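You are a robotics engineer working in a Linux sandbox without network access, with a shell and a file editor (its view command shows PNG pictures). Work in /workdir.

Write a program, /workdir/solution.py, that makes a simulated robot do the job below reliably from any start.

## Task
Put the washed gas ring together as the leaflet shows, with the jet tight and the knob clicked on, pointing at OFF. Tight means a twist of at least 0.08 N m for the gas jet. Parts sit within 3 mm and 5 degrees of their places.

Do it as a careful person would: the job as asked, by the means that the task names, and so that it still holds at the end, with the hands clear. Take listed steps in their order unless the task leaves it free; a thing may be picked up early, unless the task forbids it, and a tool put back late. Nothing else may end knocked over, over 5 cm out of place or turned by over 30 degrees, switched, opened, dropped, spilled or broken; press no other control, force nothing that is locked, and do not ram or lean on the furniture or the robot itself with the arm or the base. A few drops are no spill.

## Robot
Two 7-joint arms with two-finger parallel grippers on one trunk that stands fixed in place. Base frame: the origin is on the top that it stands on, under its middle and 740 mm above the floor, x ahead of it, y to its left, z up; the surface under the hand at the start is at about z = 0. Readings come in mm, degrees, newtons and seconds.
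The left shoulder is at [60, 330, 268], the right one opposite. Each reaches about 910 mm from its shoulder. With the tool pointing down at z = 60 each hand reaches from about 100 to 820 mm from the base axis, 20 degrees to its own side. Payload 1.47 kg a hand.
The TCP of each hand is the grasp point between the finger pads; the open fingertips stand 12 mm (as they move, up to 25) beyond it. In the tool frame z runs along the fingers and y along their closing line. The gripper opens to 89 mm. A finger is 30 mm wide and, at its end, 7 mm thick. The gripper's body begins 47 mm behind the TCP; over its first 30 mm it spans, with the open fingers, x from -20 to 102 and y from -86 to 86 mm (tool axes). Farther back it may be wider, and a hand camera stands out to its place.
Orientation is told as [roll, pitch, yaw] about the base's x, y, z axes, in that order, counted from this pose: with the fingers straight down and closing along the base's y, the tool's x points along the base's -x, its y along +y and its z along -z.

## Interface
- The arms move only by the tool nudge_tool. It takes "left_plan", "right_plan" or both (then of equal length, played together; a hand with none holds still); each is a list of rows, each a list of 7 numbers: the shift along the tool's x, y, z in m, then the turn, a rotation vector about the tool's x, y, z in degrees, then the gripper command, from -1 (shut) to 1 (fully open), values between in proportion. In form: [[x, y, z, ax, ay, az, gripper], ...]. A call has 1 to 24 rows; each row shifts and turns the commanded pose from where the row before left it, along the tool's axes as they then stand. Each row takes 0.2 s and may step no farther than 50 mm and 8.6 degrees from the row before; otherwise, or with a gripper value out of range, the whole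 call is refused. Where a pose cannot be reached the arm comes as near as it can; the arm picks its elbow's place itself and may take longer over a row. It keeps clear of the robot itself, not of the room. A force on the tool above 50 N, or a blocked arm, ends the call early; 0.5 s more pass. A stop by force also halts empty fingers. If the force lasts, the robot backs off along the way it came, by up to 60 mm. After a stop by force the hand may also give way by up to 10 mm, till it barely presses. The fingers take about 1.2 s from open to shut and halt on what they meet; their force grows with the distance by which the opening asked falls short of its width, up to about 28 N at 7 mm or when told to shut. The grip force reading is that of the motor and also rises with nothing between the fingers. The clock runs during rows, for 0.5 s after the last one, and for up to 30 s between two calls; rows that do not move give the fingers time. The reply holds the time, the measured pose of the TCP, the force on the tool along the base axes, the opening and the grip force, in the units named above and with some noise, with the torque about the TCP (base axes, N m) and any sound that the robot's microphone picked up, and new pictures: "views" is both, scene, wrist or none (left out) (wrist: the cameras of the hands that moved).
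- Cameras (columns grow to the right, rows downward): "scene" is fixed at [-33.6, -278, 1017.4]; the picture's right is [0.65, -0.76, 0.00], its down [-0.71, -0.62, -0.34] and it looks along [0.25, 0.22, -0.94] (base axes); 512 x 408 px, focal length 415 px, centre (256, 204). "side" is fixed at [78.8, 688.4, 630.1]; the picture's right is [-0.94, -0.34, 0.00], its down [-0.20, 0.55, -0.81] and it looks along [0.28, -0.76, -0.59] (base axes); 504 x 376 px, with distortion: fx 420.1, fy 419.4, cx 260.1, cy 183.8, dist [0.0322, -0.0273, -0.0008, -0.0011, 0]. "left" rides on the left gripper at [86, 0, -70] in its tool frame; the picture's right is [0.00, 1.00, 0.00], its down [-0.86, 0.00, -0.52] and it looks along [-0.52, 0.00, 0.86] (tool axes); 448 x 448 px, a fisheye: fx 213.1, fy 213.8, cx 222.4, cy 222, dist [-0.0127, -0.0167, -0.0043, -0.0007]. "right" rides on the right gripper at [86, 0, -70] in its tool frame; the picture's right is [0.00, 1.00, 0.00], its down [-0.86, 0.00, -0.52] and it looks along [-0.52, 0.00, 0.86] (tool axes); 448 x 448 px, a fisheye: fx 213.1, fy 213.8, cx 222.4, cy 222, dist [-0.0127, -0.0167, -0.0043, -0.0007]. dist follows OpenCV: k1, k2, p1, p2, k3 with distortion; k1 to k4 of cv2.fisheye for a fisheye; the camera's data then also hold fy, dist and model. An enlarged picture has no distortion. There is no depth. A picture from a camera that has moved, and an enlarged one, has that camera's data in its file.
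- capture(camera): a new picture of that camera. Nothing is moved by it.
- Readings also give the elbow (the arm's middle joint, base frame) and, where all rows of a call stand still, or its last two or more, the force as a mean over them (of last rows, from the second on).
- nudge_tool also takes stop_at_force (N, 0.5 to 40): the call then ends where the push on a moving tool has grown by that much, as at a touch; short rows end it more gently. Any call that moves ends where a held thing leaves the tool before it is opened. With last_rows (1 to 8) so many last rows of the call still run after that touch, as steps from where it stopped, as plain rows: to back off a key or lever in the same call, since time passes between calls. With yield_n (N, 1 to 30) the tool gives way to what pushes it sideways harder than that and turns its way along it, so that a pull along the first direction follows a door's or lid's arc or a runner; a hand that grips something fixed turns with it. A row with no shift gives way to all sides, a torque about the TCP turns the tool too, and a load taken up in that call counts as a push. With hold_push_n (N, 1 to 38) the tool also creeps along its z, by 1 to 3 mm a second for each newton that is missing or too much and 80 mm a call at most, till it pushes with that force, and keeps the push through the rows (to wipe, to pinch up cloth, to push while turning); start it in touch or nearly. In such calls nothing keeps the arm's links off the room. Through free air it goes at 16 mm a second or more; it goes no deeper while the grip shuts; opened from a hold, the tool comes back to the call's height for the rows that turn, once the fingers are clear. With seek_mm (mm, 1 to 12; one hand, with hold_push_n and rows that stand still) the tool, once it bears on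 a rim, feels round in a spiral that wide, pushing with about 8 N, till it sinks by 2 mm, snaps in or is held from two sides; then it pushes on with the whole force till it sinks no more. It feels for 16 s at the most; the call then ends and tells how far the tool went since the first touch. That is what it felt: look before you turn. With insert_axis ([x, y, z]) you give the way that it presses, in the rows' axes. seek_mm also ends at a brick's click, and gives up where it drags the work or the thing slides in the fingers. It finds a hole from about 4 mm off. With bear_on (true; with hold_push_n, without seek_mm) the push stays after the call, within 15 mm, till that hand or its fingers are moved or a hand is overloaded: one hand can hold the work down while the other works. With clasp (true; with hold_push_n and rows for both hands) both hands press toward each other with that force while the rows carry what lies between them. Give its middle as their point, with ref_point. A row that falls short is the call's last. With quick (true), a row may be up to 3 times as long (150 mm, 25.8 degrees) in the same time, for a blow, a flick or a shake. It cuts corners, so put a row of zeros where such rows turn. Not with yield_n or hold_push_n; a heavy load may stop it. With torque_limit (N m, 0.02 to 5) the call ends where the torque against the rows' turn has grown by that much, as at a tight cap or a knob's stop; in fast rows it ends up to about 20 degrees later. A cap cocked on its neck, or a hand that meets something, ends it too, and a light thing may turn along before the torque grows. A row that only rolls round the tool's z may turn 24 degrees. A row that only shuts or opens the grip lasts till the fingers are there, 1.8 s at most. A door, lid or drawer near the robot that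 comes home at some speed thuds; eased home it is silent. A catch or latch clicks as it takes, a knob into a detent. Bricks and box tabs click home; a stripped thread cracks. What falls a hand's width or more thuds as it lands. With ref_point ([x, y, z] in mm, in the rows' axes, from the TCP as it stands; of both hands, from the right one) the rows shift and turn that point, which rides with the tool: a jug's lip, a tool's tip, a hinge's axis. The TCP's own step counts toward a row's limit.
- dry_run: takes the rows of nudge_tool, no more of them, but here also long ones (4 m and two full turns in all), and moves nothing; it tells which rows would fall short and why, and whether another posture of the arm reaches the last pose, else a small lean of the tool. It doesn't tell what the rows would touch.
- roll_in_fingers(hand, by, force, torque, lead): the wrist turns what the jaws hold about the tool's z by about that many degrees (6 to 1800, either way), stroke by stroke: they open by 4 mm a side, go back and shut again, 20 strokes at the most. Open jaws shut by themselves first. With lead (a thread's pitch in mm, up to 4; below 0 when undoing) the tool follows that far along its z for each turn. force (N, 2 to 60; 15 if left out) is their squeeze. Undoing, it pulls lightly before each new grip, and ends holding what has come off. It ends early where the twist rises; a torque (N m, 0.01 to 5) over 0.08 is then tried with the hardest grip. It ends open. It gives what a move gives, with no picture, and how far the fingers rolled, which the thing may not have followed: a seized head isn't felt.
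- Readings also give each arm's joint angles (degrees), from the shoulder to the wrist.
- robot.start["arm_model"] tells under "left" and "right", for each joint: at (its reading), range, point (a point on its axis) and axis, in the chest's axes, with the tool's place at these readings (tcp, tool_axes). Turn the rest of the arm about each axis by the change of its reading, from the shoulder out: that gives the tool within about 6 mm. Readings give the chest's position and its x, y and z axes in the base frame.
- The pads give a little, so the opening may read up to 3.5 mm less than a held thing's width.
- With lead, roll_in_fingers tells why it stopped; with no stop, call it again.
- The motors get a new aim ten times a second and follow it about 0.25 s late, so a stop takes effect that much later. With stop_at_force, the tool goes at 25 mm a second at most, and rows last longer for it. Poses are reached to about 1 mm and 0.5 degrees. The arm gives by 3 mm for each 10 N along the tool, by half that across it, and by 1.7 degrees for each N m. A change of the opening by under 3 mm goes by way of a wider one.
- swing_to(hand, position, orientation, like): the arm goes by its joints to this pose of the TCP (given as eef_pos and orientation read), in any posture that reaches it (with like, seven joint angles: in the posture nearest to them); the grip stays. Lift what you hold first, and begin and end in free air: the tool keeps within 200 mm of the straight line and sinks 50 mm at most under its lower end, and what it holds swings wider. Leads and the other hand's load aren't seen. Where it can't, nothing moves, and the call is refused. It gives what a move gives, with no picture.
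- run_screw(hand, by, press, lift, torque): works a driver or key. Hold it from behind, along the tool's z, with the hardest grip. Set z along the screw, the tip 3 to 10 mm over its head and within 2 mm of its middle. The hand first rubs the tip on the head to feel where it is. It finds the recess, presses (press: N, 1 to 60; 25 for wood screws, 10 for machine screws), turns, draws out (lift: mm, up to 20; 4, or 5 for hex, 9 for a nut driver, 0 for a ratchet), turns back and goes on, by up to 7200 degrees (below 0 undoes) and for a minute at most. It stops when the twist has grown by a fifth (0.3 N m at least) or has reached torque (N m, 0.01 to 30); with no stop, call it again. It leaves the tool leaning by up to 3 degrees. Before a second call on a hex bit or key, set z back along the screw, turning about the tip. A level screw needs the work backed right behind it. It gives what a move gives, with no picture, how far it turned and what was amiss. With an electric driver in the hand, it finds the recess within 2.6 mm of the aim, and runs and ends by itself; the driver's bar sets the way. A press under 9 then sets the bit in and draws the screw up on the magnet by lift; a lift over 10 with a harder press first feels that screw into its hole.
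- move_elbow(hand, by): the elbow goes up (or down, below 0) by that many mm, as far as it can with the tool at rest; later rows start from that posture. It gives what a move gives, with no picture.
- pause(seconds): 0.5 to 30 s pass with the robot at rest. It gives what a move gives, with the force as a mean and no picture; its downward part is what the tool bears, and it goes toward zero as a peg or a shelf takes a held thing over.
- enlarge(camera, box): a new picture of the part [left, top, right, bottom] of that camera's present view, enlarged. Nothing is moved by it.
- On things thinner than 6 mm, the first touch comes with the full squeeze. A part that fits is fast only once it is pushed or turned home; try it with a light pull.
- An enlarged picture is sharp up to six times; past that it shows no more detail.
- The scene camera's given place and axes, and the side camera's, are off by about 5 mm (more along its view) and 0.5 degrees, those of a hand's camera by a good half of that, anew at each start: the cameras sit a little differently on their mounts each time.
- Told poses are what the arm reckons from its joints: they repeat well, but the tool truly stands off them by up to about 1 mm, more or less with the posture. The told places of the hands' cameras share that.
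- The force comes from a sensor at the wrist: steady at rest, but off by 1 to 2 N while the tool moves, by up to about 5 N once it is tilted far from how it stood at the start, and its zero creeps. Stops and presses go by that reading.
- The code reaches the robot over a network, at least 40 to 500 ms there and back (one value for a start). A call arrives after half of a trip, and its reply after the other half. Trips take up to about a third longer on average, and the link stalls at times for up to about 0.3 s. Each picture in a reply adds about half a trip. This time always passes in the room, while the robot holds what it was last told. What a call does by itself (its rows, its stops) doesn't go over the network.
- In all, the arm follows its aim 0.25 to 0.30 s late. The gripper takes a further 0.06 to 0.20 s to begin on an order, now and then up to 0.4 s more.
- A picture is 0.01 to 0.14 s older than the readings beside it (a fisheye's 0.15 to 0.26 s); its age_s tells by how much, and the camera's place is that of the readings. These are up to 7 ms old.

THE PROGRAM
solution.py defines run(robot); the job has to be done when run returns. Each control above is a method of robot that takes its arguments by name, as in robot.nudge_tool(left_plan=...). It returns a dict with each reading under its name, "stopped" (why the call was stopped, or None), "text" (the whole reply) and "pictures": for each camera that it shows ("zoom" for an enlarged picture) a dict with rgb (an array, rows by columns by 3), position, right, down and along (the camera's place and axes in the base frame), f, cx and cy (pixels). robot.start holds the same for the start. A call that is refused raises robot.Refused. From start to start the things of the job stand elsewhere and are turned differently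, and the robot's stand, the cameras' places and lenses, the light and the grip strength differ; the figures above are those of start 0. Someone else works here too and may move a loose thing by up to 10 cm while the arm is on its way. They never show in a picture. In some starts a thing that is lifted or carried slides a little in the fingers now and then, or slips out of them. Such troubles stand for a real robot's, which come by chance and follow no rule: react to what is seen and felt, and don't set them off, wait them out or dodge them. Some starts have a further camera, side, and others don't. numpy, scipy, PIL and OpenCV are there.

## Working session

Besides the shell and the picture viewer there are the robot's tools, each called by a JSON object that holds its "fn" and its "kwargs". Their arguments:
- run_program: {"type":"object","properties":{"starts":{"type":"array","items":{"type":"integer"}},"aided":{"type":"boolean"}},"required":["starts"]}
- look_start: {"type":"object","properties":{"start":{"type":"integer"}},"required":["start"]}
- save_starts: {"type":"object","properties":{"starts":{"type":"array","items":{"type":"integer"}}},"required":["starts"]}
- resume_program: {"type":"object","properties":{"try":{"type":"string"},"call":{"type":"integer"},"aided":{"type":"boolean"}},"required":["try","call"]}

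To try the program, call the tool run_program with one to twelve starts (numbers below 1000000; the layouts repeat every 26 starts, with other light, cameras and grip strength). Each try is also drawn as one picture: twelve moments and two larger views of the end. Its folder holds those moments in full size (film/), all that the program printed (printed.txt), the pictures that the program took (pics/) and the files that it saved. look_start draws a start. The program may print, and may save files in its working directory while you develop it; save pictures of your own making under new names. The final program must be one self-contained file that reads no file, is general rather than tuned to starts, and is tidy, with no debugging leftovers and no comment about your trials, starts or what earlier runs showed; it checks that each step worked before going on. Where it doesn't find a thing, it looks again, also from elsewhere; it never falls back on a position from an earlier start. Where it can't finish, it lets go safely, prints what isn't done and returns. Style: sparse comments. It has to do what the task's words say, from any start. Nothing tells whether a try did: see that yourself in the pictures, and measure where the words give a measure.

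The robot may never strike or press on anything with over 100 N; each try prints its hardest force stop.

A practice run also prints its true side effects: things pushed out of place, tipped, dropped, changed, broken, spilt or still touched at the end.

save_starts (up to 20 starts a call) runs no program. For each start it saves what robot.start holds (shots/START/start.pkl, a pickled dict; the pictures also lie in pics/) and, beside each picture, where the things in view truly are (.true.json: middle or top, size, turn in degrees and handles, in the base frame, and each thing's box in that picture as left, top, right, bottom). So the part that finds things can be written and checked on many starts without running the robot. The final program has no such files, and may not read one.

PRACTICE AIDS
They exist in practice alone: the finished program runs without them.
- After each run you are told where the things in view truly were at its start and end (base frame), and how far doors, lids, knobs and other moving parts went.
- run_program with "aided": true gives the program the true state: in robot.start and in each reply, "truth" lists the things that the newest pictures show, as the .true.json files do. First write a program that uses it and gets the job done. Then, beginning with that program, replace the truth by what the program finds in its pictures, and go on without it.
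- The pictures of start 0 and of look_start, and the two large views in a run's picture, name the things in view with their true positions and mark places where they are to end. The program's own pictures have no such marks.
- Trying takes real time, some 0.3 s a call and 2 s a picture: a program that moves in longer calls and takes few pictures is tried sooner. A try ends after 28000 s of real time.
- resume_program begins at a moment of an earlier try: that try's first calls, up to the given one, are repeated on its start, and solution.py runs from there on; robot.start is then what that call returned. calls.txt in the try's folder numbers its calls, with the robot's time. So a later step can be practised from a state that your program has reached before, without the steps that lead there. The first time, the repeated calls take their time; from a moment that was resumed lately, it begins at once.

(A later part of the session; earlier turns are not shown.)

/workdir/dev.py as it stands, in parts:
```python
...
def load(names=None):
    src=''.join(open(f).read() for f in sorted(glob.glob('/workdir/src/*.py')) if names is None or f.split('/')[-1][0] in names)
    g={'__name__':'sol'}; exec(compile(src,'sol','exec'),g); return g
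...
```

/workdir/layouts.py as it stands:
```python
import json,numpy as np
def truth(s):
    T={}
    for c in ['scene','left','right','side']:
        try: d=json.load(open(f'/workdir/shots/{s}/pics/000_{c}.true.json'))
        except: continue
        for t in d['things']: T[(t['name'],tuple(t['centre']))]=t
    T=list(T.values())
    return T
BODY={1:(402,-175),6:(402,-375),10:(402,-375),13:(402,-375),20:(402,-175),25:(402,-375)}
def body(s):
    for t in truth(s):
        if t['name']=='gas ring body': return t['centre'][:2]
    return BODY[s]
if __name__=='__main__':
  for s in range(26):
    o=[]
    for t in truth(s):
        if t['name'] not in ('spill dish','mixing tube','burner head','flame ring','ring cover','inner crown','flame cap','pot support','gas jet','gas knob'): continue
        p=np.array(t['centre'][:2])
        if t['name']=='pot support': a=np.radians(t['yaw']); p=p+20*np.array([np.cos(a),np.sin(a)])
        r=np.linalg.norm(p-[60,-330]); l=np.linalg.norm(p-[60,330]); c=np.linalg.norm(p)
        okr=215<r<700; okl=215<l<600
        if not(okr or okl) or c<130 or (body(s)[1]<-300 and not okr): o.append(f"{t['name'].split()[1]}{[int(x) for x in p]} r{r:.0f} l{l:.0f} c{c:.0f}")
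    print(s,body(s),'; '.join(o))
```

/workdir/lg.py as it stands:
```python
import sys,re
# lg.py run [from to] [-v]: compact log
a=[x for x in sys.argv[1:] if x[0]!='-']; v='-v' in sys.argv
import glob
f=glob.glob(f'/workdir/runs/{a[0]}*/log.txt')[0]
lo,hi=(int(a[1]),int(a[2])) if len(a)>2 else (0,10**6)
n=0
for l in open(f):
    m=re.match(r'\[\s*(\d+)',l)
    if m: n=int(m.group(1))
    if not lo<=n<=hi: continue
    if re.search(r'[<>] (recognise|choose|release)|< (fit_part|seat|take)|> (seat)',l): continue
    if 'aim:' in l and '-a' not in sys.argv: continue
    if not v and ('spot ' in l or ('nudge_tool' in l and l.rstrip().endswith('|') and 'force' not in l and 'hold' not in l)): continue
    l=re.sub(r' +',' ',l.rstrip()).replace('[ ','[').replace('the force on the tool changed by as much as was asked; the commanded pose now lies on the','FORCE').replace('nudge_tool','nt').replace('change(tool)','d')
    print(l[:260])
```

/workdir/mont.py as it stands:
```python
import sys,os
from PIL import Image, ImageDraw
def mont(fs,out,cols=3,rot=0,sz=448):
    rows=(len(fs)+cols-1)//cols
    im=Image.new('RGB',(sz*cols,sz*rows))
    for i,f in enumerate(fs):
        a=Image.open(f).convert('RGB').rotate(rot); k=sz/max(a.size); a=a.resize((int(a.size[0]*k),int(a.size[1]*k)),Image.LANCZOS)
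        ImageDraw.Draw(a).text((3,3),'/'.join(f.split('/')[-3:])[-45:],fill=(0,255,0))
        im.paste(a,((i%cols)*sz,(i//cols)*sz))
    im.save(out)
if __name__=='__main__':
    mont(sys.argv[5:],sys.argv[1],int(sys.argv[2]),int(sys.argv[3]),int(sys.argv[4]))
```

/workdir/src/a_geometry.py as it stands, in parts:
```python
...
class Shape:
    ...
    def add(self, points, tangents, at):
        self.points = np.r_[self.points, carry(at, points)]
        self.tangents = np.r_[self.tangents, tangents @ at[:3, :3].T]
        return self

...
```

{"fn": "run_program", "kwargs": {"starts": [26,38,32,47]}}

```text
start 26: the program ran to its end; ended at 303 s after 133 calls; force stops 0; side effects: none; picture: runs/021_start26/film.png
truly, at the start (base frame, mm): spill dish middle [453.0, 150.0, 10.0], turned -88.0 degrees; mixing tube middle [257.0, 91.0, 15.0], turned -151.0 degrees; burner head middle [466.0, -260.0, 12.0], turned -86.0 degrees; flame ring middle [267.0, 232.0, 6.0], turned -88.0 degrees; ring cover middle [316.0, -265.0, 7.0], turned -90.0 degrees; inner crown middle [229.0, -367.0, 8.0], turned 1.0 degrees; flame cap middle [123.0, -212.0, 8.0], turned 114.0 degrees; pot support middle [296.0, -389.0, 47.0], turned -85.0 degrees; pot support middle [342.0, -385.0, 47.0], turned -85.0 degrees; pot support middle [387.0, -381.0, 47.0], turned -85.0 degrees; pot support middle [433.0, -377.0, 47.0], turned -85.0 degrees; gas jet middle [215.0, 7.0, 10.0], turned -77.0 degrees; gas knob middle [103.0, 8.0, 13.0], turned 134.0 degrees; gas ring body middle [402.0, -75.0, 38.0], turned -90.0 degrees; blue draining holder middle [365.0, -387.0, 16.0], turned -85.0 degrees; leaflet middle [640.0, -92.0, 133.0], turned -90.0 degrees
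truly, at the end (base frame, mm): spill dish middle [453.0, 150.0, 10.0], turned -88.0 degrees; mixing tube middle [257.0, 91.0, 15.0], turned -151.0 degrees; burner head middle [466.0, -260.0, 12.0], turned -86.0 degrees; flame ring middle [267.0, 232.0, 6.0], turned -88.0 degrees; ring cover middle [316.0, -265.0, 7.0], turned -90.0 degrees; inner crown middle [229.0, -367.0, 8.0], turned 1.0 degrees; flame cap middle [123.0, -212.0, 8.0], turned 114.0 degrees; pot support middle [296.0, -389.0, 47.0], turned -85.0 degrees; pot support middle [342.0, -385.0, 47.0], turned -85.0 degrees; pot support middle [387.0, -381.0, 47.0], turned -85.0 degrees; pot support middle [433.0, -377.0, 47.0], turned -85.0 degrees; gas jet middle [215.0, 7.0, 10.0], turned -77.0 degrees; gas knob middle [103.0, 8.0, 13.0], turned 134.0 degrees; mill spindle middle [188.0, -697.0, 88.0], turned -90.0 degrees; salt grinding ring middle [113.0, -617.0, 8.0], turned -90.0 degrees; spindle holder middle [188.0, -765.0, 9.0], turned -90.0 degrees
Stopped: cannot reach the spill dish. Not fitted: spill dish, gas jet, mixing tube, burner head, flame ring, ring cover, inner crown, flame cap, pot support, pot support, pot support, pot support, gas knob

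start 38: the program ran to its end; ended at 323 s after 175 calls; force stops 0; side effects: none; picture: runs/021_start38/film.png
truly, at the start (base frame, mm): spill dish middle [359.0, 269.0, 10.0], turned 102.0 degrees; mixing tube middle [156.0, -218.0, 15.0], turned -123.0 degrees; burner head middle [400.0, -206.0, 12.0], turned -83.0 degrees; flame ring middle [198.0, 211.0, 6.0], turned -100.0 degrees; ring cover middle [257.0, -203.0, 7.0], turned 174.0 degrees; inner crown middle [140.0, 46.0, 8.0], turned -71.0 degrees; flame cap middle [66.0, -179.0, 8.0], turned 94.0 degrees; pot support middle [172.0, -316.0, 47.0], turned -99.0 degrees; pot support middle [218.0, -323.0, 47.0], turned -99.0 degrees; pot support middle [263.0, -331.0, 47.0], turned -99.0 degrees; pot support middle [309.0, -338.0, 47.0], turned -99.0 degrees; gas jet middle [156.0, 112.0, 10.0], turned 41.0 degrees; gas knob middle [28.0, 120.0, 13.0], turned 136.0 degrees; leaflet middle [584.0, -25.0, 133.0], turned -90.0 degrees; gas ring body middle [352.0, -25.0, 38.0], turned -90.0 degrees; foil-wrapped potato middle [293.0, 404.0, 24.0], turned 12.0 degrees
truly, at the end (base frame, mm): spill dish middle [359.0, 269.0, 10.0], turned 102.0 degrees; mixing tube middle [156.0, -218.0, 15.0], turned -123.0 degrees; burner head middle [400.0, -206.0, 12.0], turned -83.0 degrees; flame ring middle [198.0, 211.0, 6.0], turned -100.0 degrees; ring cover middle [257.0, -203.0, 7.0], turned 174.0 degrees; inner crown middle [140.0, 46.0, 8.0], turned -71.0 degrees; flame cap middle [66.0, -179.0, 8.0], turned 94.0 degrees; pot support middle [172.0, -316.0, 47.0], turned -99.0 degrees; pot support middle [218.0, -323.0, 47.0], turned -99.0 degrees; pot support middle [263.0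, -331.0, 47.0], turned -99.0 degrees; pot support middle [309.0, -338.0, 47.0], turned -99.0 degrees; gas jet middle [156.0, 112.0, 10.0], turned 41.0 degrees; gas knob middle [28.0, 120.0, 13.0], turned 136.0 degrees; mill spindle middle [138.0, -647.0, 88.0], turned -90.0 degrees; mill spring middle [138.0, -694.0, 19.0], turned -90.0 degrees; spindle holder middle [138.0, -715.0, 9.0], turned -90.0 degrees
Stopped: cannot reach the spill dish. Not fitted: spill dish, gas jet, mixing tube, burner head, flame ring, ring cover, inner crown, flame cap, pot support, pot support, pot support, pot support, gas knob

start 32: the program ran to its end; ended at 113 s after 56 calls; force stops 7, the hardest at 61 N; side effects: none; picture: runs/021_start32/film.png
truly, at the start (base frame, mm): spill dish middle [422.0, -135.0, 10.0], turned -97.0 degrees; mixing tube middle [265.0, -220.0, 15.0], turned 151.0 degrees; burner head middle [457.0, -564.0, 12.0], turned -85.0 degrees; flame ring middle [243.0, -75.0, 6.0], turned -179.0 degrees; ring cover middle [311.0, -567.0, 7.0], turned -97.0 degrees; inner crown middle [187.0, -443.0, 8.0], turned -147.0 degrees; flame cap middle [87.0, -594.0, 8.0], turned 127.0 degrees; pot support middle [274.0, -689.0, 47.0], turned -87.0 degrees; pot support middle [320.0, -687.0, 47.0], turned -87.0 degrees; pot support middle [366.0, -685.0, 47.0], turned -87.0 degrees; pot support middle [412.0, -682.0, 47.0], turned -87.0 degrees; gas jet middle [164.0, -330.0, 10.0], turned -76.0 degrees; gas knob middle [158.0, -259.0, 13.0], turned 76.0 degrees; foil-wrapped potato middle [343.0, 54.0, 24.0], turned 12.0 degrees; potato rack middle [508.0, 97.0, 28.0], turned -90.0 degrees; foil-wrapped potato middle [343.0, 140.0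, 24.0], turned 6.0 degrees
truly, at the end (base frame, mm): spill dish middle [422.0, -135.0, 10.0], turned -97.0 degrees; mixing tube middle [265.0, -220.0, 15.0], turned 151.0 degrees; burner head middle [457.0, -564.0, 12.0], turned -85.0 degrees; flame ring middle [243.0, -75.0, 6.0], turned -179.0 degrees; ring cover middle [311.0, -567.0, 7.0], turned -97.0 degrees; inner crown middle [187.0, -443.0, 8.0], turned -147.0 degrees; flame cap middle [87.0, -594.0, 8.0], turned 127.0 degrees; pot support middle [274.0, -689.0, 47.0], turned -87.0 degrees; pot support middle [320.0, -687.0, 47.0], turned -87.0 degrees; pot support middle [366.0, -685.0, 47.0], turned -87.0 degrees; pot support middle [412.0, -682.0, 47.0], turned -87.0 degrees; gas jet middle [164.0, -330.0, 10.0], turned -76.0 degrees; gas knob middle [158.0, -259.0, 13.0], turned 76.0 degrees; top nut middle [130.0, -837.0, 9.0], turned -90.0 degrees; white mill head middle [218.0, -823.0, 17.0], turned -90.0 degrees; salt grinding ring middle [113.0, -917.0, 8.0], turned -90.0 degrees
Stopped: the left arm did not arrive (stopped in row 3 (left hand): the force on the tool passed its limit at 50 N (the readings are from after the stop); the commanded pose is now the measured one). Not fitted: spill dish, gas jet, mixing tube, burner head, flame ring, ring cover, inner crown, flame cap, pot support, pot support, pot support, pot support, gas knob

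start 47: the program ran to its end; ended at 343 s after 148 calls; force stops 0; side effects: none; picture: runs/021_start47/film.png
truly, at the start (base frame, mm): spill dish middle [346.0, 211.0, 10.0], turned -81.0 degrees; mixing tube middle [85.0, 5.0, 15.0], turned 159.0 degrees; burner head middle [371.0, -214.0, 12.0], turned -89.0 degrees; flame ring middle [193.0, 177.0, 6.0], turned 176.0 degrees; ring cover middle [241.0, -212.0, 7.0], turned -86.0 degrees; inner crown middle [152.0, -15.0, 8.0], turned -169.0 degrees; flame cap middle [56.0, -217.0, 8.0], turned 27.0 degrees; pot support middle [211.0, -328.0, 47.0], turned -86.0 degrees; pot support middle [257.0, -325.0, 47.0], turned -86.0 degrees; pot support middle [303.0, -322.0, 47.0], turned -86.0 degrees; pot support middle [349.0, -319.0, 47.0], turned -86.0 degrees; gas jet middle [165.0, 53.0, 10.0], turned 24.0 degrees; gas knob middle [84.0, 98.0, 13.0], turned 21.0 degrees; leaflet middle [584.0, -25.0, 133.0], turned -90.0 degrees; gas ring body middle [352.0, -25.0, 38.0], turned -90.0 degrees; blue draining holder middle [280.0, -327.0, 16.0], turned -86.0 degrees
truly, at the end (base frame, mm): spill dish middle [346.0, 211.0, 10.0], turned -81.0 degrees; mixing tube middle [85.0, 5.0, 15.0], turned 159.0 degrees; burner head middle [371.0, -214.0, 12.0], turned -89.0 degrees; flame ring middle [193.0, 177.0, 6.0], turned 176.0 degrees; ring cover middle [241.0, -212.0, 7.0], turned -86.0 degrees; inner crown middle [152.0, -15.0, 8.0], turned -169.0 degrees; flame cap middle [56.0, -217.0, 8.0], turned 27.0 degrees; pot support middle [211.0, -328.0, 47.0], turned -86.0 degrees; pot support middle [257.0, -325.0, 47.0], turned -86.0 degrees; pot support middle [303.0, -322.0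, 47.0], turned -86.0 degrees; pot support middle [349.0, -319.0, 47.0], turned -86.0 degrees; gas jet middle [165.0, 53.0, 10.0], turned 24.0 degrees; gas knob middle [84.0, 98.0, 13.0], turned 21.0 degrees; mill spindle middle [138.0, -647.0, 88.0], turned -90.0 degrees; mill spring middle [138.0, -694.0, 19.0], turned -90.0 degrees; spindle holder middle [138.0, -715.0, 9.0], turned -90.0 degrees
Stopped: cannot reach the spill dish. Not fitted: spill dish, gas jet, mixing tube, burner head, flame ring, ring cover, inner crown, flame cap, pot support, pot support, pot support, pot support, gas knob
```

```bash
cd /workdir; python3 lg.py 021_start26 20 60 | cut -c1-250 | head -40; echo; python3 lg.py 021_start32 -v | cut -c1-250 | head -30
```

```text
[20 43.0] move_elbow r 0 {'hand': 'right', 'by': 300} [397.9 -34. 169.7] [0. 0. 91.4] F [0. 0. -0.1] T [0.01 0.01 0. ] w 88.8 E 560 | right hand out of reach, approached as far as the arm can: row 1
[20 50.6] < calibrate = None
[20 50.6] > search ['draining holder', 'spill dish', 'gas jet', 'mixing tube', 'burner head', 'flame ring', 'ring cover', 'inner crown', 'flame cap', 'gas knob']
[21 50.6] move_elbow r 0 {'hand': 'right', 'by': 300} [398. -34. 169.7] [0. 0. 91.4] F [0.1 -0.3 0.3] T [0.05 0.02 0. ] w 88.8 E 560 | right hand out of reach, approached as far as the arm can: row 1
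[30 59.5] < search = None
[30 59.5] > fit_part spill dish
[31 59.5] move_elbow r 0 {'hand': 'right', 'by': 300} [26.4 -718.7 340. ] [0.2 -0.2 -45.2] F [0.3 0.1 0.1] T [-0.01 0.06 0. ] w 88.8 E 563 | right hand out of reach, approached as far as the arm can: row 1
[31 77.4] > take spill dish[456.78 149.66 -0. -0. 0. 0.01] . .
[31 77.4] > bring_out spill dish[456.78 149.66 -0. -0. 0. 0.01]
[32 77.4] move_elbow r 0 {'hand': 'right', 'by': 300} [26.4 -718.7 340. ] [0.2 -0.2 -45.2] F [0.1 -0.1 0.2] T [0.02 0.02 0. ] w 88.8 E 563 | right hand out of reach, approached as far as the arm can: row 1
[32 78.4] > take spill dish[456.78 149.66 -0. -0. 0. 0.01] . .
[33 78.4] move_elbow l 0 {'hand': 'left', 'by': 300} [25.7 718.2 339.5] [-0.1 0. 135. ] F [0.1 -0.4 -0.2] T [0.06 0.01 0.01] w 88.8 E 553 | left hand out of reach, approached as far as the arm can: row 1
[33 79.8] > calibrate
[45 102.7] move_elbow l 0 {'hand': 'left', 'by': 300} [392. -29.1 169.6] [0. -0.3 -97.2] F [0.4 -1. 0.4] T [0.16 0.05 0.01] w 88.8 E 551 | left hand out of reach, approached as far as the arm can: row 1
[45 110.1] < calibrate = None
[45 110.1] > take spill dish[456.78 149.66 -0. -0. 0. 0.01] . .
[45 110.1] ! TROUBLE in bring_out cannot reach the spill dish
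[45 110.1] > back_off spill dish[456.78 149.66 -0. -0. 0. 0.01]
[46 111.4] < back_off spill dish[456.78 149.66 -0. -0. 0. 0.01] = None
[46 111.4] > search ['spill dish']
[46 111.4] > hand_views [456.78 149.66]
[47 111.4] move_elbow l 0 {'hand': 'left', 'by': 300} [392.2 -29.2 199.9] [0. -0.3 -97.2] F [0.3 -0.4 0.1] T [0.06 0.04 0. ] w 88.8 E 555 | left hand out of reach, approached as far as the arm can: row 1
[50 120.6] move_elbow r 0 {'hand': 'right', 'by': 300} [26.5 -718.7 340. ] [0.2 -0.2 -45.2] F [-0.2 0.1 0.3] T [-0.02 -0.02 0. ] w 88.8 E 563 | right hand out of reach, approached as far as the arm can: row 1
[54 130.4] < hand_views = .
[54 130.4] < search = None
[55 130.4] move_elbow r 0 {'hand': 'right', 'by': 300} [457.2 119.5 249. ] [0. -0.1 89.8] F [0. 0. -0.2] T [-0.01 0.01 0. ] w 88.8 E 506 | right hand out of reach, approached as far as the arm can: row 1
[55 132.1] > take spill dish[452.91 150.67 -0. -0. -0. 0.04] . .
[55 132.1] > bring_out spill dish[452.91 150.67 -0. -0. -0. 0.04]
[56 132.1] move_elbow r 0 {'hand': 'right', 'by': 300} [457. 119.6 249.2] [0. -0.2 89.9] F [-0.3 0. -0.1] T [0. -0.03 0. ] w 88.8 E 507 | right hand out of reach, approached as far as the arm can: row 1
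[56 133.1] > take spill dish[452.91 150.67 -0. -0. -0. 0.04] . .
[57 133.1] move_elbow r 0 {'hand': 'right', 'by': 300} [457.1 119.6 249.2] [0. -0.2 89.9] F [-0.2 0. -0.1] T [0. -0.01 0. ] w 88.8 E 507 | right hand out of reach, approached as far as the arm can: row 1
[60 143.2] move_elbow l 0 {'hand': 'left', 'by': 300} [25.1 718. 339.7] [0.2 0. 44.9] F [0.1 -0.2 0.7] T [0.04 0.02 0.01] w 88.8 E 556 | left hand out of reach, approached as far as the arm can: row 1
[60 144.6] > take spill dish[452.91 150.67 -0. -0. -0. 0.04] . .
[60 144.6] ! TROUBLE in bring_out cannot reach the spill dish
[60 144.6] > back_off spill dish[452.91 150.67 -0. -0. -0. 0.04]

[0 0.0] > search ['gas ring body']
[1 0.0] move_elbow r 0 {'hand': 'right', 'by': 300} [68.3 -730. 355. ] [0. 0. 0.] F [-0.2 0.1 0.2] T [-0.02 -0.02 0. ] w 88.8 E 564 | right hand out of reach, approached as far as the arm can: row 1
[2 1.0] nt r 7 [26.5 -718.7 340.2] [0.1 0. -6.8] F [-0.2 0.1 0.2] T [-0.03 -0.04 0. ] w 88.8 E 563 |
[3 3.2] move_elbow l 0 {'hand': 'left', 'by': 300} [462.2 -23. 312.4] [0. 0. 0.] F [-0.3 0.2 0.1] T [-0.03 -0.04 0. ] w 88.8 E 545 | left hand out of reach, approached as far as the arm can: row 1
[4 4.4] nt l 24 [224.7 708.8 336.3] [0. 0.2 109.3] F [0.1 0.5 -0.2] T [-0.06 0. 0.01] w 88.8 E 561 |
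[5 10.0] nt l 8 [24.8 717.4 339.8] [0. -0.1 137.7] F [-0.5 -0.7 0.1] T [0.04 -0.06 -0.02] w 88.8 E 545 |
[6 12.4] spot gas ring body [(0.63, [396.0, -372.0, 0.0, -0.0])]
[6 12.4] < search = None
[7 12.4] move_elbow r 0 {'hand': 'right', 'by': 300} [26.4 -718.7 340.2] [0.1 0. -6.8] F [-0.1 -0.3 0.2] T [0.04 -0.02 0. ] w 88.8 E 563 | right hand out of reach, approached as far as the arm can: row 1
[7 16.8] > calibrate
[8 16.8] nt r 21 [376.2 -326.4 170.8] [0.2 0.1 50.5] F [-0.1 -0.1 -0.1] T [0.01 -0.01 0.01] w 88.8 E 533 |
[10 21.8] nt r 13 [376.1 -416.3 169.8] [-0.1 0.2 99.5] F [-0.2 -0.3 0. ] T [0.04 -0.03 0.01] w 88.8 E 553 |
[12 25.6] nt r 17 [377. -327.1 170.2] [0.1 0. -179.5] F [-0.3 -0.1 0. ] T [0. -0.05 0. ] w 88.8 E 551 |
[14 30.3] nt r 13 [376.4 -417. 169.6] [0. 0.1 -130.4] F [-0.3 0.1 -0.1] T [-0.02 -0.04 0. ] w 88.8 E 556 |
[16 34.1] nt r 17 [376.4 -326.6 169.8] [0. -0.1 -49.6] F [-0.1 -0.1 -0.2] T [0. -0.02 0.01] w 88.8 E 553 |
[18 38.8] move_elbow r 0 {'hand': 'right', 'by': 300} [376.4 -326.6 169.8] [0. -0.1 -49.6] F [0. 0. -0.2] T [0. 0. 0.] w 88.8 E 553 | right hand out of reach, approached as far as the arm can: row 1
[18 46.6] < calibrate = None
[18 46.6] > search ['draining holder', 'spill dish', 'gas jet', 'mixing tube', 'burner head', 'flame ring', 'ring cover', 'inner crown', 'flame cap', 'gas knob']
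[19 46.6] move_elbow r 0 {'hand': 'right', 'by': 300} [376.4 -326.6 169.8] [0. -0.1 -49.6] F [-0.4 0. -0.4] T [-0.01 -0.06 0. ] w 88.8 E 553 | right hand out of reach, approached as far as the arm can: row 1
[20 47.8] nt r 24 [26.5 -719.2 339.7] [-0.2 -0.1 -147.3] F [-0.3 0. -0.2] T [-0.01 -0.04 0.01] w 88.8 E 546 |
[27 53.4] spot draining holder [(0.36, [343.0, -690.0, 0.0, -177.0]), (0.64, [343.0, -691.0, 0.0, 3.0])]
[27 53.4] spot draining holder [(0.38, [343.0, -690.0, 0.0, -177.0]), (0.65, [343.0, -691.0, 0.0, 3.0])]
[27 53.4] spot spill dish [(0.68, [423.0, -136.0, -0.0, 0.0])]
[27 53.4] spot gas jet [(0.86, [164.0, -331.0, 0.0, 0.0]), (0.3, [169.0, -332.0, -0.0, -0.0])]
[27 53.4] spot gas jet [(0.63, [164.0, -331.0, 0.0, -0.0]), (0.46, [164.0, -331.0, -0.0, -0.0]), (0.29, [156.0, -331.0, 0.0, -0.0])]
[27 53.4] spot gas jet [(0.32, [536.0, -443.0, -0.0, -0.0]), (0.31, [650.0, -416.0, -0.0, -0.0])]
[27 53.4] spot mixing tube [(0.78, [266.0, -221.0, -0.0, 0.0]), (0.33, [353.0, -454.0, -0.0, 0.0]), (0.37, [353.0, -317.0, 0.0, 0.0])]
[27 53.4] spot mixing tube [(0.84, [266.0, -221.0, -0.0, 0.0])]
[27 53.4] spot mixing tube [(0.28, [489.0, -454.0, -0.0, 0.0])]
[27 53.4] spot mixing tube [(0.33, [353.0, -454.0, -0.0, 0.0]), (0.32, [355.0, -315.0, -0.0, 0.0])]
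```

View /workdir/runs/021_start32/film.png

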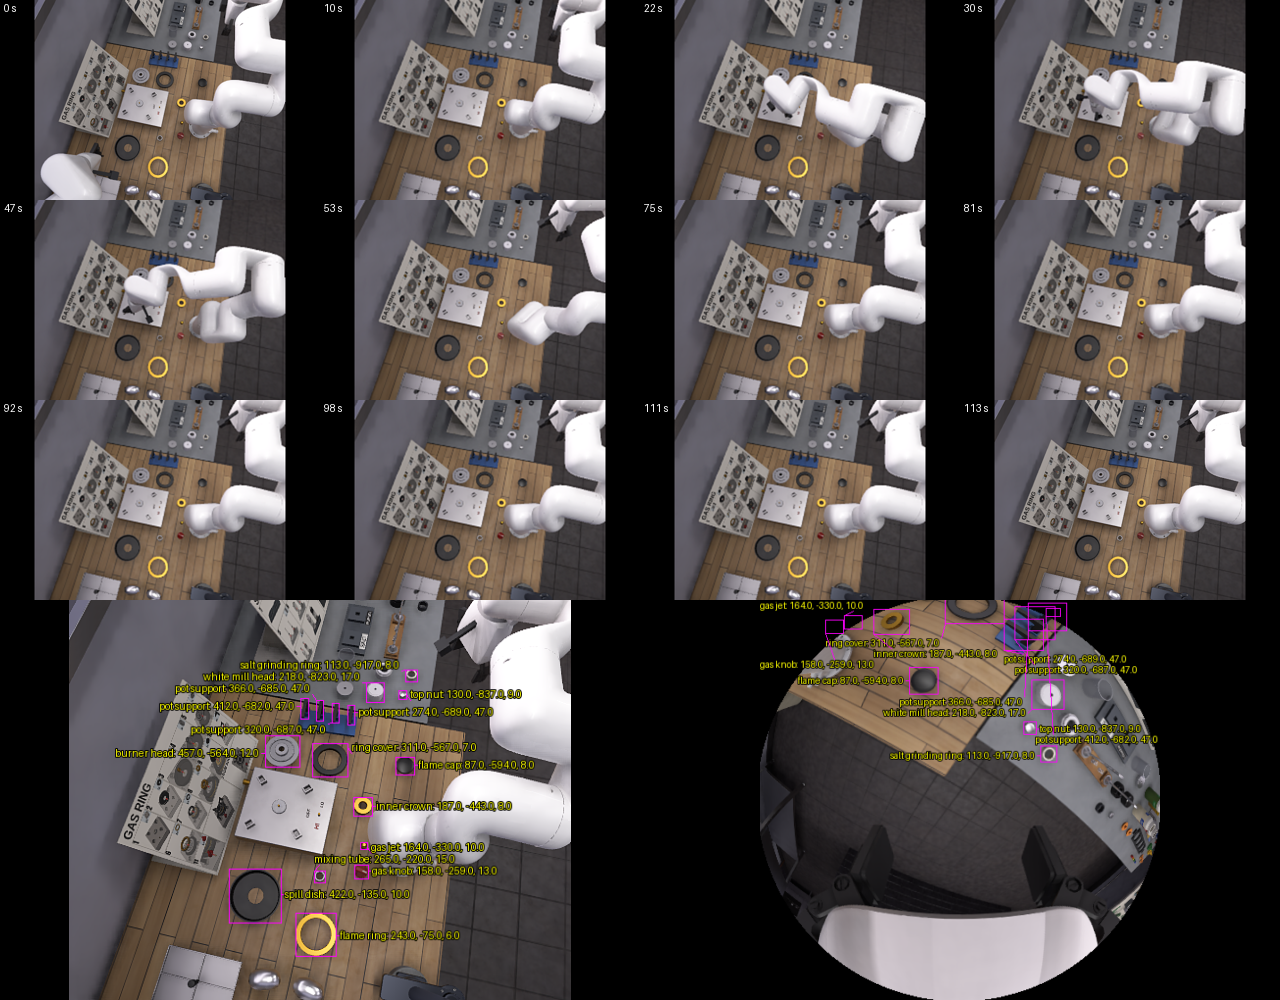

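```bash
cd /workdir; python3 lg.py 021_start32 -v | grep -E " l [0-9]" | cut -c1-200 | sed -n 4,9p; python3 - <<'E'
from layouts import *
import glob
rows={}
for s in range(26):
    b=np.array(body(s))
    for t in truth(s):
        if t['name'] in ('spill dish','mixing tube','burner head','flame ring','ring cover','inner crown','flame cap','pot support','gas jet','gas knob','gas ring body','blue draining holder'): continue
        rows.setdefault(t['name'],set()).add((int(t['centre'][0]-b[0]),int(t['centre'][1]-b[1]),int(t['centre'][2]+t['size'][2]/2),tuple(int(x) for x in t['size'][:2])))
for k,v in rows.items(): print(k,len(v),sorted(v)[:5])
E
ls shots/6/pics shots/0/pics | tr '\n' ' '; python3 mont.py m.png 3 0 520 shots/6/pics/000_scene.png shots/0/pics/000_side.png shots/12/pics/000_scene.png shots/6/pics/000_left.png shots/0/pics/000_left.png shots/12/pics/000_left.png
```

```text
[30 75.8] move_elbow l 0 {'hand': 'left', 'by': 300} [25.8 717.1 340.2] [-0.2 -0.2 138.1] F [0. -1. 0.2] T [0.07 -0.04 -0.1 ] w 88.8 E 561 | left hand out of reach, approached as far as the arm can: r
[31 77.6] nt l 24 [141.4 713.8 323.6] [0.3 0.3 122.7] F [-0.3 0.1 0.3] T [0. -0.03 -0.01] w 88.8 E 563 | the left wrist leant on something, up to 80 N hardest press of base, trunk or arm so far: 62 N 
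[32 80.5] nt l 3 [140.7 713.3 353.9] [0.3 0.4 122.7] F [0. 0.4 0.1] T [-0.05 0. 0. ] w 88.8 E 563 | hardest press of base, trunk or arm so far: 62 N stops so far: 1
[33 82.0] move_elbow l 0 {'hand': 'left', 'by': 300} [140.8 713.4 354. ] [0.3 0.4 122.7] F [0. 0.1 0.1] T [-0.01 0. -0.01] w 88.8 E 562 | left hand out of reach, approached as far as the arm can: row 
[34 83.1] nt l 8 [29. 715.8 340.7] [-0.7 -1.2 141. ] F [6.1 -11.8 1.3] T [0.85 0.33 -1.04] w 88.8 E 559 | hardest press of base, trunk or arm so far: 62 N stops so far: 1
[35 85.5] nt l 2 [29.6 716.1 340. ] [-1.1 -1.4 141.3] F [10.8 -23.2 2.9] T [1.78 0.53 -1.91] w 88.8 E 559 | hardest press of base, trunk or arm so far: 62 N stops so far: 1
leaflet 4 [(232, 0, 265, (420, 193)), (234, 23, 265, (420, 193)), (236, 38, 265, (420, 193)), (238, -17, 265, (420, 193))]
clear mill barrel 1 [(-74, -528, 70, (53, 52))]
mill spindle 1 [(-214, -622, 168, (34, 34))]
white mill foot 1 [(-199, -535, 29, (53, 50))]
foil-wrapped potato 3 [(-169, 429, 48, (80, 52)), (-59, 429, 48, (80, 52)), (-59, 515, 48, (80, 52))]
potato rack 1 [(106, 472, 56, (134, 194))]
top nut 1 [(-272, -462, 18, (24, 24))]
white mill head 1 [(-184, -448, 34, (53, 50))]
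mill collar 1 [(-89, -442, 19, (54, 51))]
shots/0/pics: 000_left.json 000_left.png 000_left.true.json 000_right.json 000_right.png 000_right.true.json 000_scene.json 000_scene.png 000_scene.true.json 000_side.json 000_side.png 000_side.true.json  shots/6/pics: 000_left.json 000_left.png 000_left.true.json 000_right.json 000_right.png 000_right.true.json 000_scene.json 000_scene.png 000_scene.true.json 000_side.json 000_side.png 000_side.true.json 
```

View /workdir/m.png

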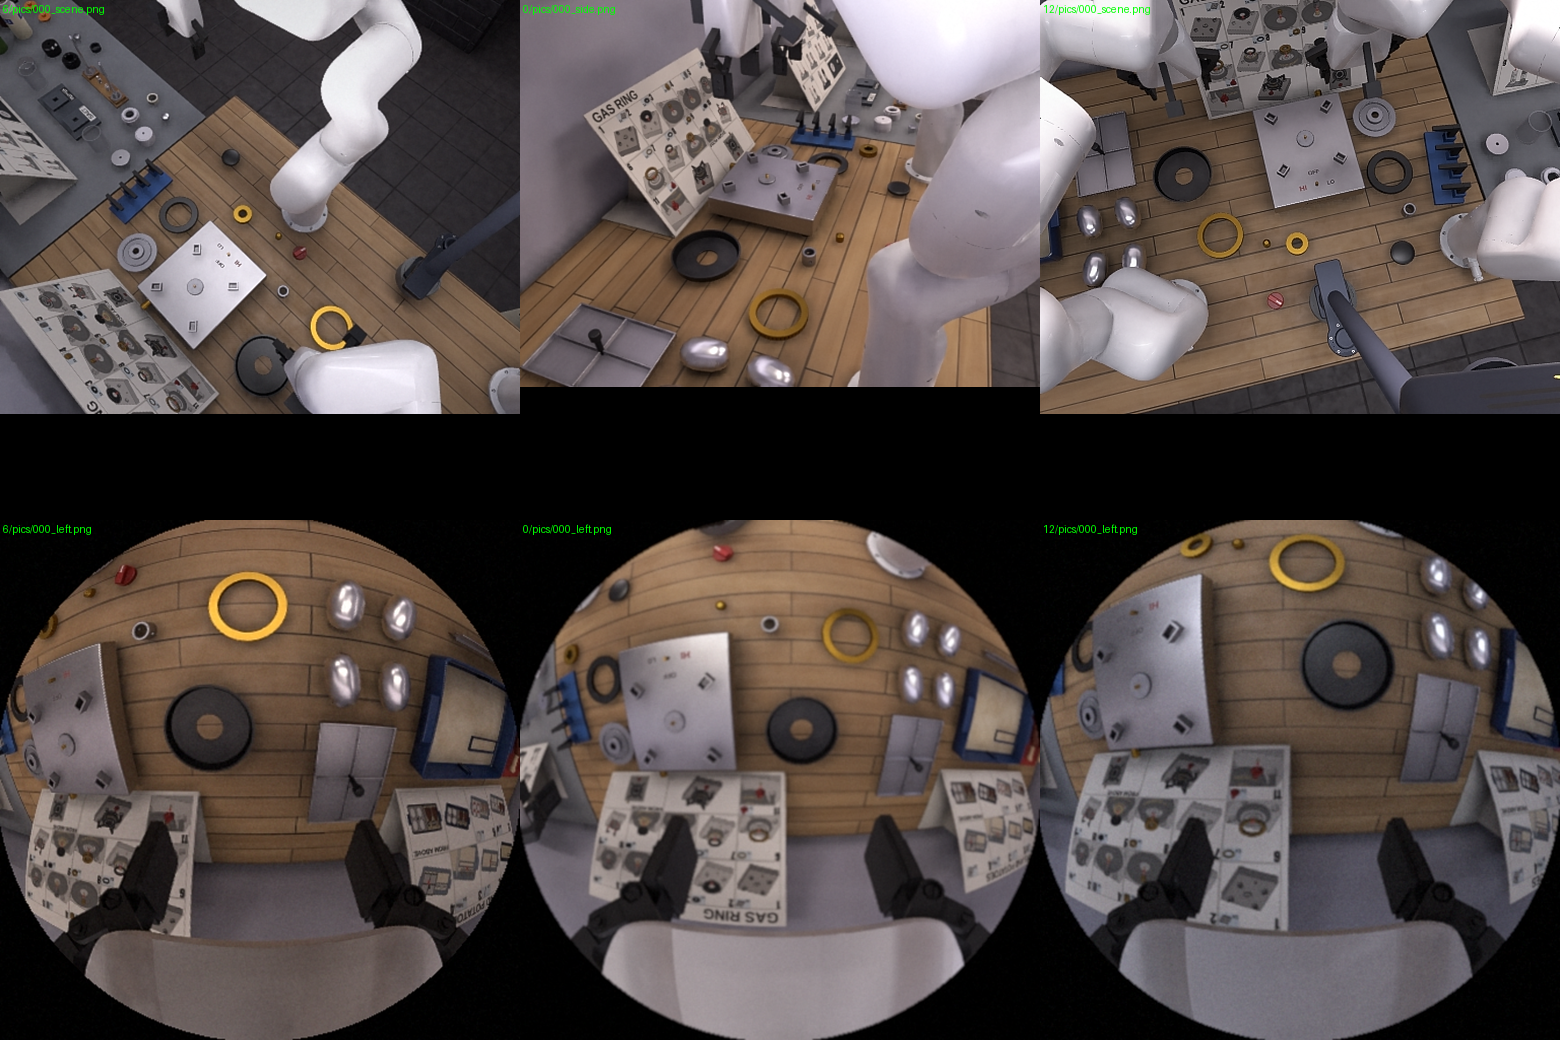

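{"fn": "save_starts", "kwargs": {"starts": [26,27,28,29,30,31,32,33,34,35,36,37,38,47]}}

```text
shots/26: start.pkl, pics/000_scene.true.json, pics/000_right.true.json, pics/000_left.true.json, pics/000_side.true.json
shots/27: start.pkl, pics/000_scene.true.json, pics/000_right.true.json, pics/000_left.true.json, pics/000_side.true.json
shots/28: start.pkl, pics/000_scene.true.json, pics/000_right.true.json, pics/000_left.true.json, pics/000_side.true.json
shots/29: start.pkl, pics/000_scene.true.json, pics/000_right.true.json, pics/000_left.true.json, pics/000_side.true.json
shots/30: start.pkl, pics/000_scene.true.json, pics/000_right.true.json, pics/000_left.true.json, pics/000_side.true.json
shots/31: start.pkl, pics/000_scene.true.json, pics/000_right.true.json, pics/000_left.true.json, pics/000_side.true.json
shots/32: start.pkl, pics/000_scene.true.json, pics/000_right.true.json, pics/000_left.true.json, pics/000_side.true.json
shots/33: start.pkl, pics/000_scene.true.json, pics/000_right.true.json, pics/000_left.true.json, pics/000_side.true.json
shots/34: start.pkl, pics/000_scene.true.json, pics/000_right.true.json, pics/000_left.true.json, pics/000_side.true.json
shots/35: start.pkl, pics/000_scene.true.json, pics/000_right.true.json, pics/000_left.true.json, pics/000_side.true.json
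shots/36: start.pkl, pics/000_scene.true.json, pics/000_right.true.json, pics/000_left.true.json, pics/000_side.true.json
shots/37: start.pkl, pics/000_scene.true.json, pics/000_right.true.json, pics/000_left.true.json, pics/000_side.true.json
shots/38: start.pkl, pics/000_scene.true.json, pics/000_right.true.json, pics/000_left.true.json, pics/000_side.true.json
shots/47: start.pkl, pics/000_scene.true.json, pics/000_right.true.json, pics/000_left.true.json, pics/000_side.true.json
```

```bash
cd /workdir; python3 - <<'E'
import pickle,glob,numpy as np
for s in sorted(int(p.split('/')[-1]) for p in glob.glob('shots/*')):
    d=pickle.load(open(f'shots/{s}/start.pkl','rb')); P=d['pictures']
    print(s,'scene',np.round(P['scene']['position']).astype(int).tolist(),'side',np.round(P['side']['position']).astype(int).tolist() if 'side' in P else '-', 'L',np.round(d['left_eef_pos']).astype(int).tolist(),'R',np.round(d['right_eef_pos']).astype(int).tolist())
E
python3 lg.py 021_start32 -v | grep -E " l [0-9]" | cut -c130-460 | sed -n 5,5p; grep "^\[ 31" runs/021_start32/log.txt | cut -c150-700
```

```text
0 scene [-34, -278, 1017] side [79, 688, 630] L [377, 105, 375] R [409, -215, 290]
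1 scene [87, -180, 1102] side [532, -804, 844] L [389, 44, 302] R [249, -683, 322]
2 scene [26, -45, 1065] side [-370, 436, 1156] L [440, 145, 294] R [328, -214, 360]
3 scene [-92, -7, 788] side [334, 747, 706] L [379, 98, 353] R [350, -176, 359]
4 scene [102, 54, 1034] side [304, -708, 758] L [374, 116, 299] R [345, -186, 372]
5 scene [226, 154, 1134] side [67, -911, 552] L [312, 236, 375] R [377, -105, 320]
6 scene [434, -135, 1014] side [97, -1104, 700] L [387, -61, 283] R [69, -730, 343]
7 scene [-25, 6, 1053] side [458, -718, 747] L [423, 188, 266] R [341, -192, 344]
8 scene [102, 110, 1030] side [327, 560, 668] L [463, -18, 324] R [350, -470, 360]
9 scene [95, 0, 1084] side [150, -786, 880] L [390, 38, 305] R [428, -412, 286]
10 scene [118, -611, 1042] side [565, -1085, 619] L [490, -1, 287] R [68, -730, 306]
11 scene [66, -252, 1103] side [-206, 366, 829] L [384, 77, 360] R [361, -289, 365]
12 scene [-51, 92, 1047] side [455, -654, 712] L [419, 196, 290] R [375, -112, 300]
13 scene [102, -612, 1046] side [237, -1432, 847] L [463, -13, 342] R [68, -731, 320]
14 scene [-50, 0, 1040] side [238, 719, 616] L [372, 121, 322] R [401, -230, 309]
15 scene [-92, 74, 1353] side [-1067, -1778, 856] L [388, -54, 308] R [363, -527, 331]
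16 scene [162, 5, 1015] side [-243, 375, 610] L [390, -34, 275] R [406, -386, 345]
17 scene [-9, 10, 1103] side [362, -805, 761] L [359, 157, 365] R [350, -176, 363]
18 scene [-6, -63, 1049] side [359, -579, 831] L [353, 170, 337] R [365, -141, 347]
19 scene [294, 36, 1504] side [-160, 405, 945] L [397, 239, 304] R [438, -149, 271]
20 scene [31, -213, 1102] side [577, -874, 795] L [389, 46, 298] R [243, -686, 328]
21 scene [2, -23, 1034] side [196, 677, 658] L [426, 181, 287] R [352, -172, 338]
22 scene [-31, -93, 1020] side [302, 663, 674] L [420, 193, 281] R [416, -202, 298]
23 scene [28, -305, 976] side [160, 677, 609] L [369, 130, 325] R [432, -166, 267]
24 scene [122, 173, 992] side [109, 683, 447] L [318, 36, 375] R [414, -367, 290]
25 scene [428, -597, 1012] side [83, -1094, 684] L [390, -40, 306] R [68, -730, 375]
26 scene [30, 12, 1056] side [101, 737, 538] L [388, 54, 308] R [394, -243, 313]
27 scene [-99, 149, 1360] side [186, -869, 749] L [462, 21, 343] R [452, -489, 372]
28 scene [-127, -140, 1024] side [161, 642, 664] L [376, 108, 323] R [393, -244, 344]
29 scene [-90, 23, 1078] side [124, 756, 668] L [373, 118, 316] R [351, -173, 346]
30 scene [-16, -154, 1010] side [521, 621, 627] L [357, 161, 355] R [430, -172, 273]
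31 scene [-76, -3, 1081] side [164, -832, 737] L [333, 206, 347] R [379, -101, 345]
32 scene [220, -82, 1056] side [-158, -1385, 869] L [462, -23, 312] R [69, -730, 355]
33 scene [-87, 90, 1023] side [139, 670, 680] L [372, 124, 375] R [404, -225, 275]
34 scene [67, -55, 1067] side [369, -1077, 1046] L [462, -30, 283] R [345, -440, 333]
35 scene [-98, -288, 1046] side [-145, 302, 879] L [462, 26, 366] R [344, -310, 357]
36 scene [343, -391, 1072] side [38, -1094, 644] L [317, -48, 375] R [68, -730, 348]
37 scene [78, -192, 1101] side [583, -766, 841] L [462, 26, 346] R [262, -676, 278]
38 scene [-102, 168, 1021] side [-534, -919, 1364] L [404, 225, 286] R [434, -161, 277]
47 scene [-63, -88, 1373] side [-226, 324, 872] L [362, 148, 330] R [428, -176, 281]
something, up to 80 N hardest press of base, trunk or arm so far: 62 N stops so far: 1 stopped in row 7 (left hand): the arm was bl
 on something, up to 80 N hardest press of base, trunk or arm so far: 62 N stops so far: 1 stopped in row 7 (left hand): the arm was blocked (hand on something outside); the commanded pose is now the measured one

ommanded pose is now the measured one)
ommanded pose is now the measured one)
```

```bash
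cd /workdir; python3 mont.py m.png 3 0 540 shots/15/pics/000_side.png shots/38/pics/000_side.png shots/13/pics/000_side.png shots/32/pics/000_side.png shots/2/pics/000_side.png shots/19/pics/000_scene.png
```

```text
(no output)
```

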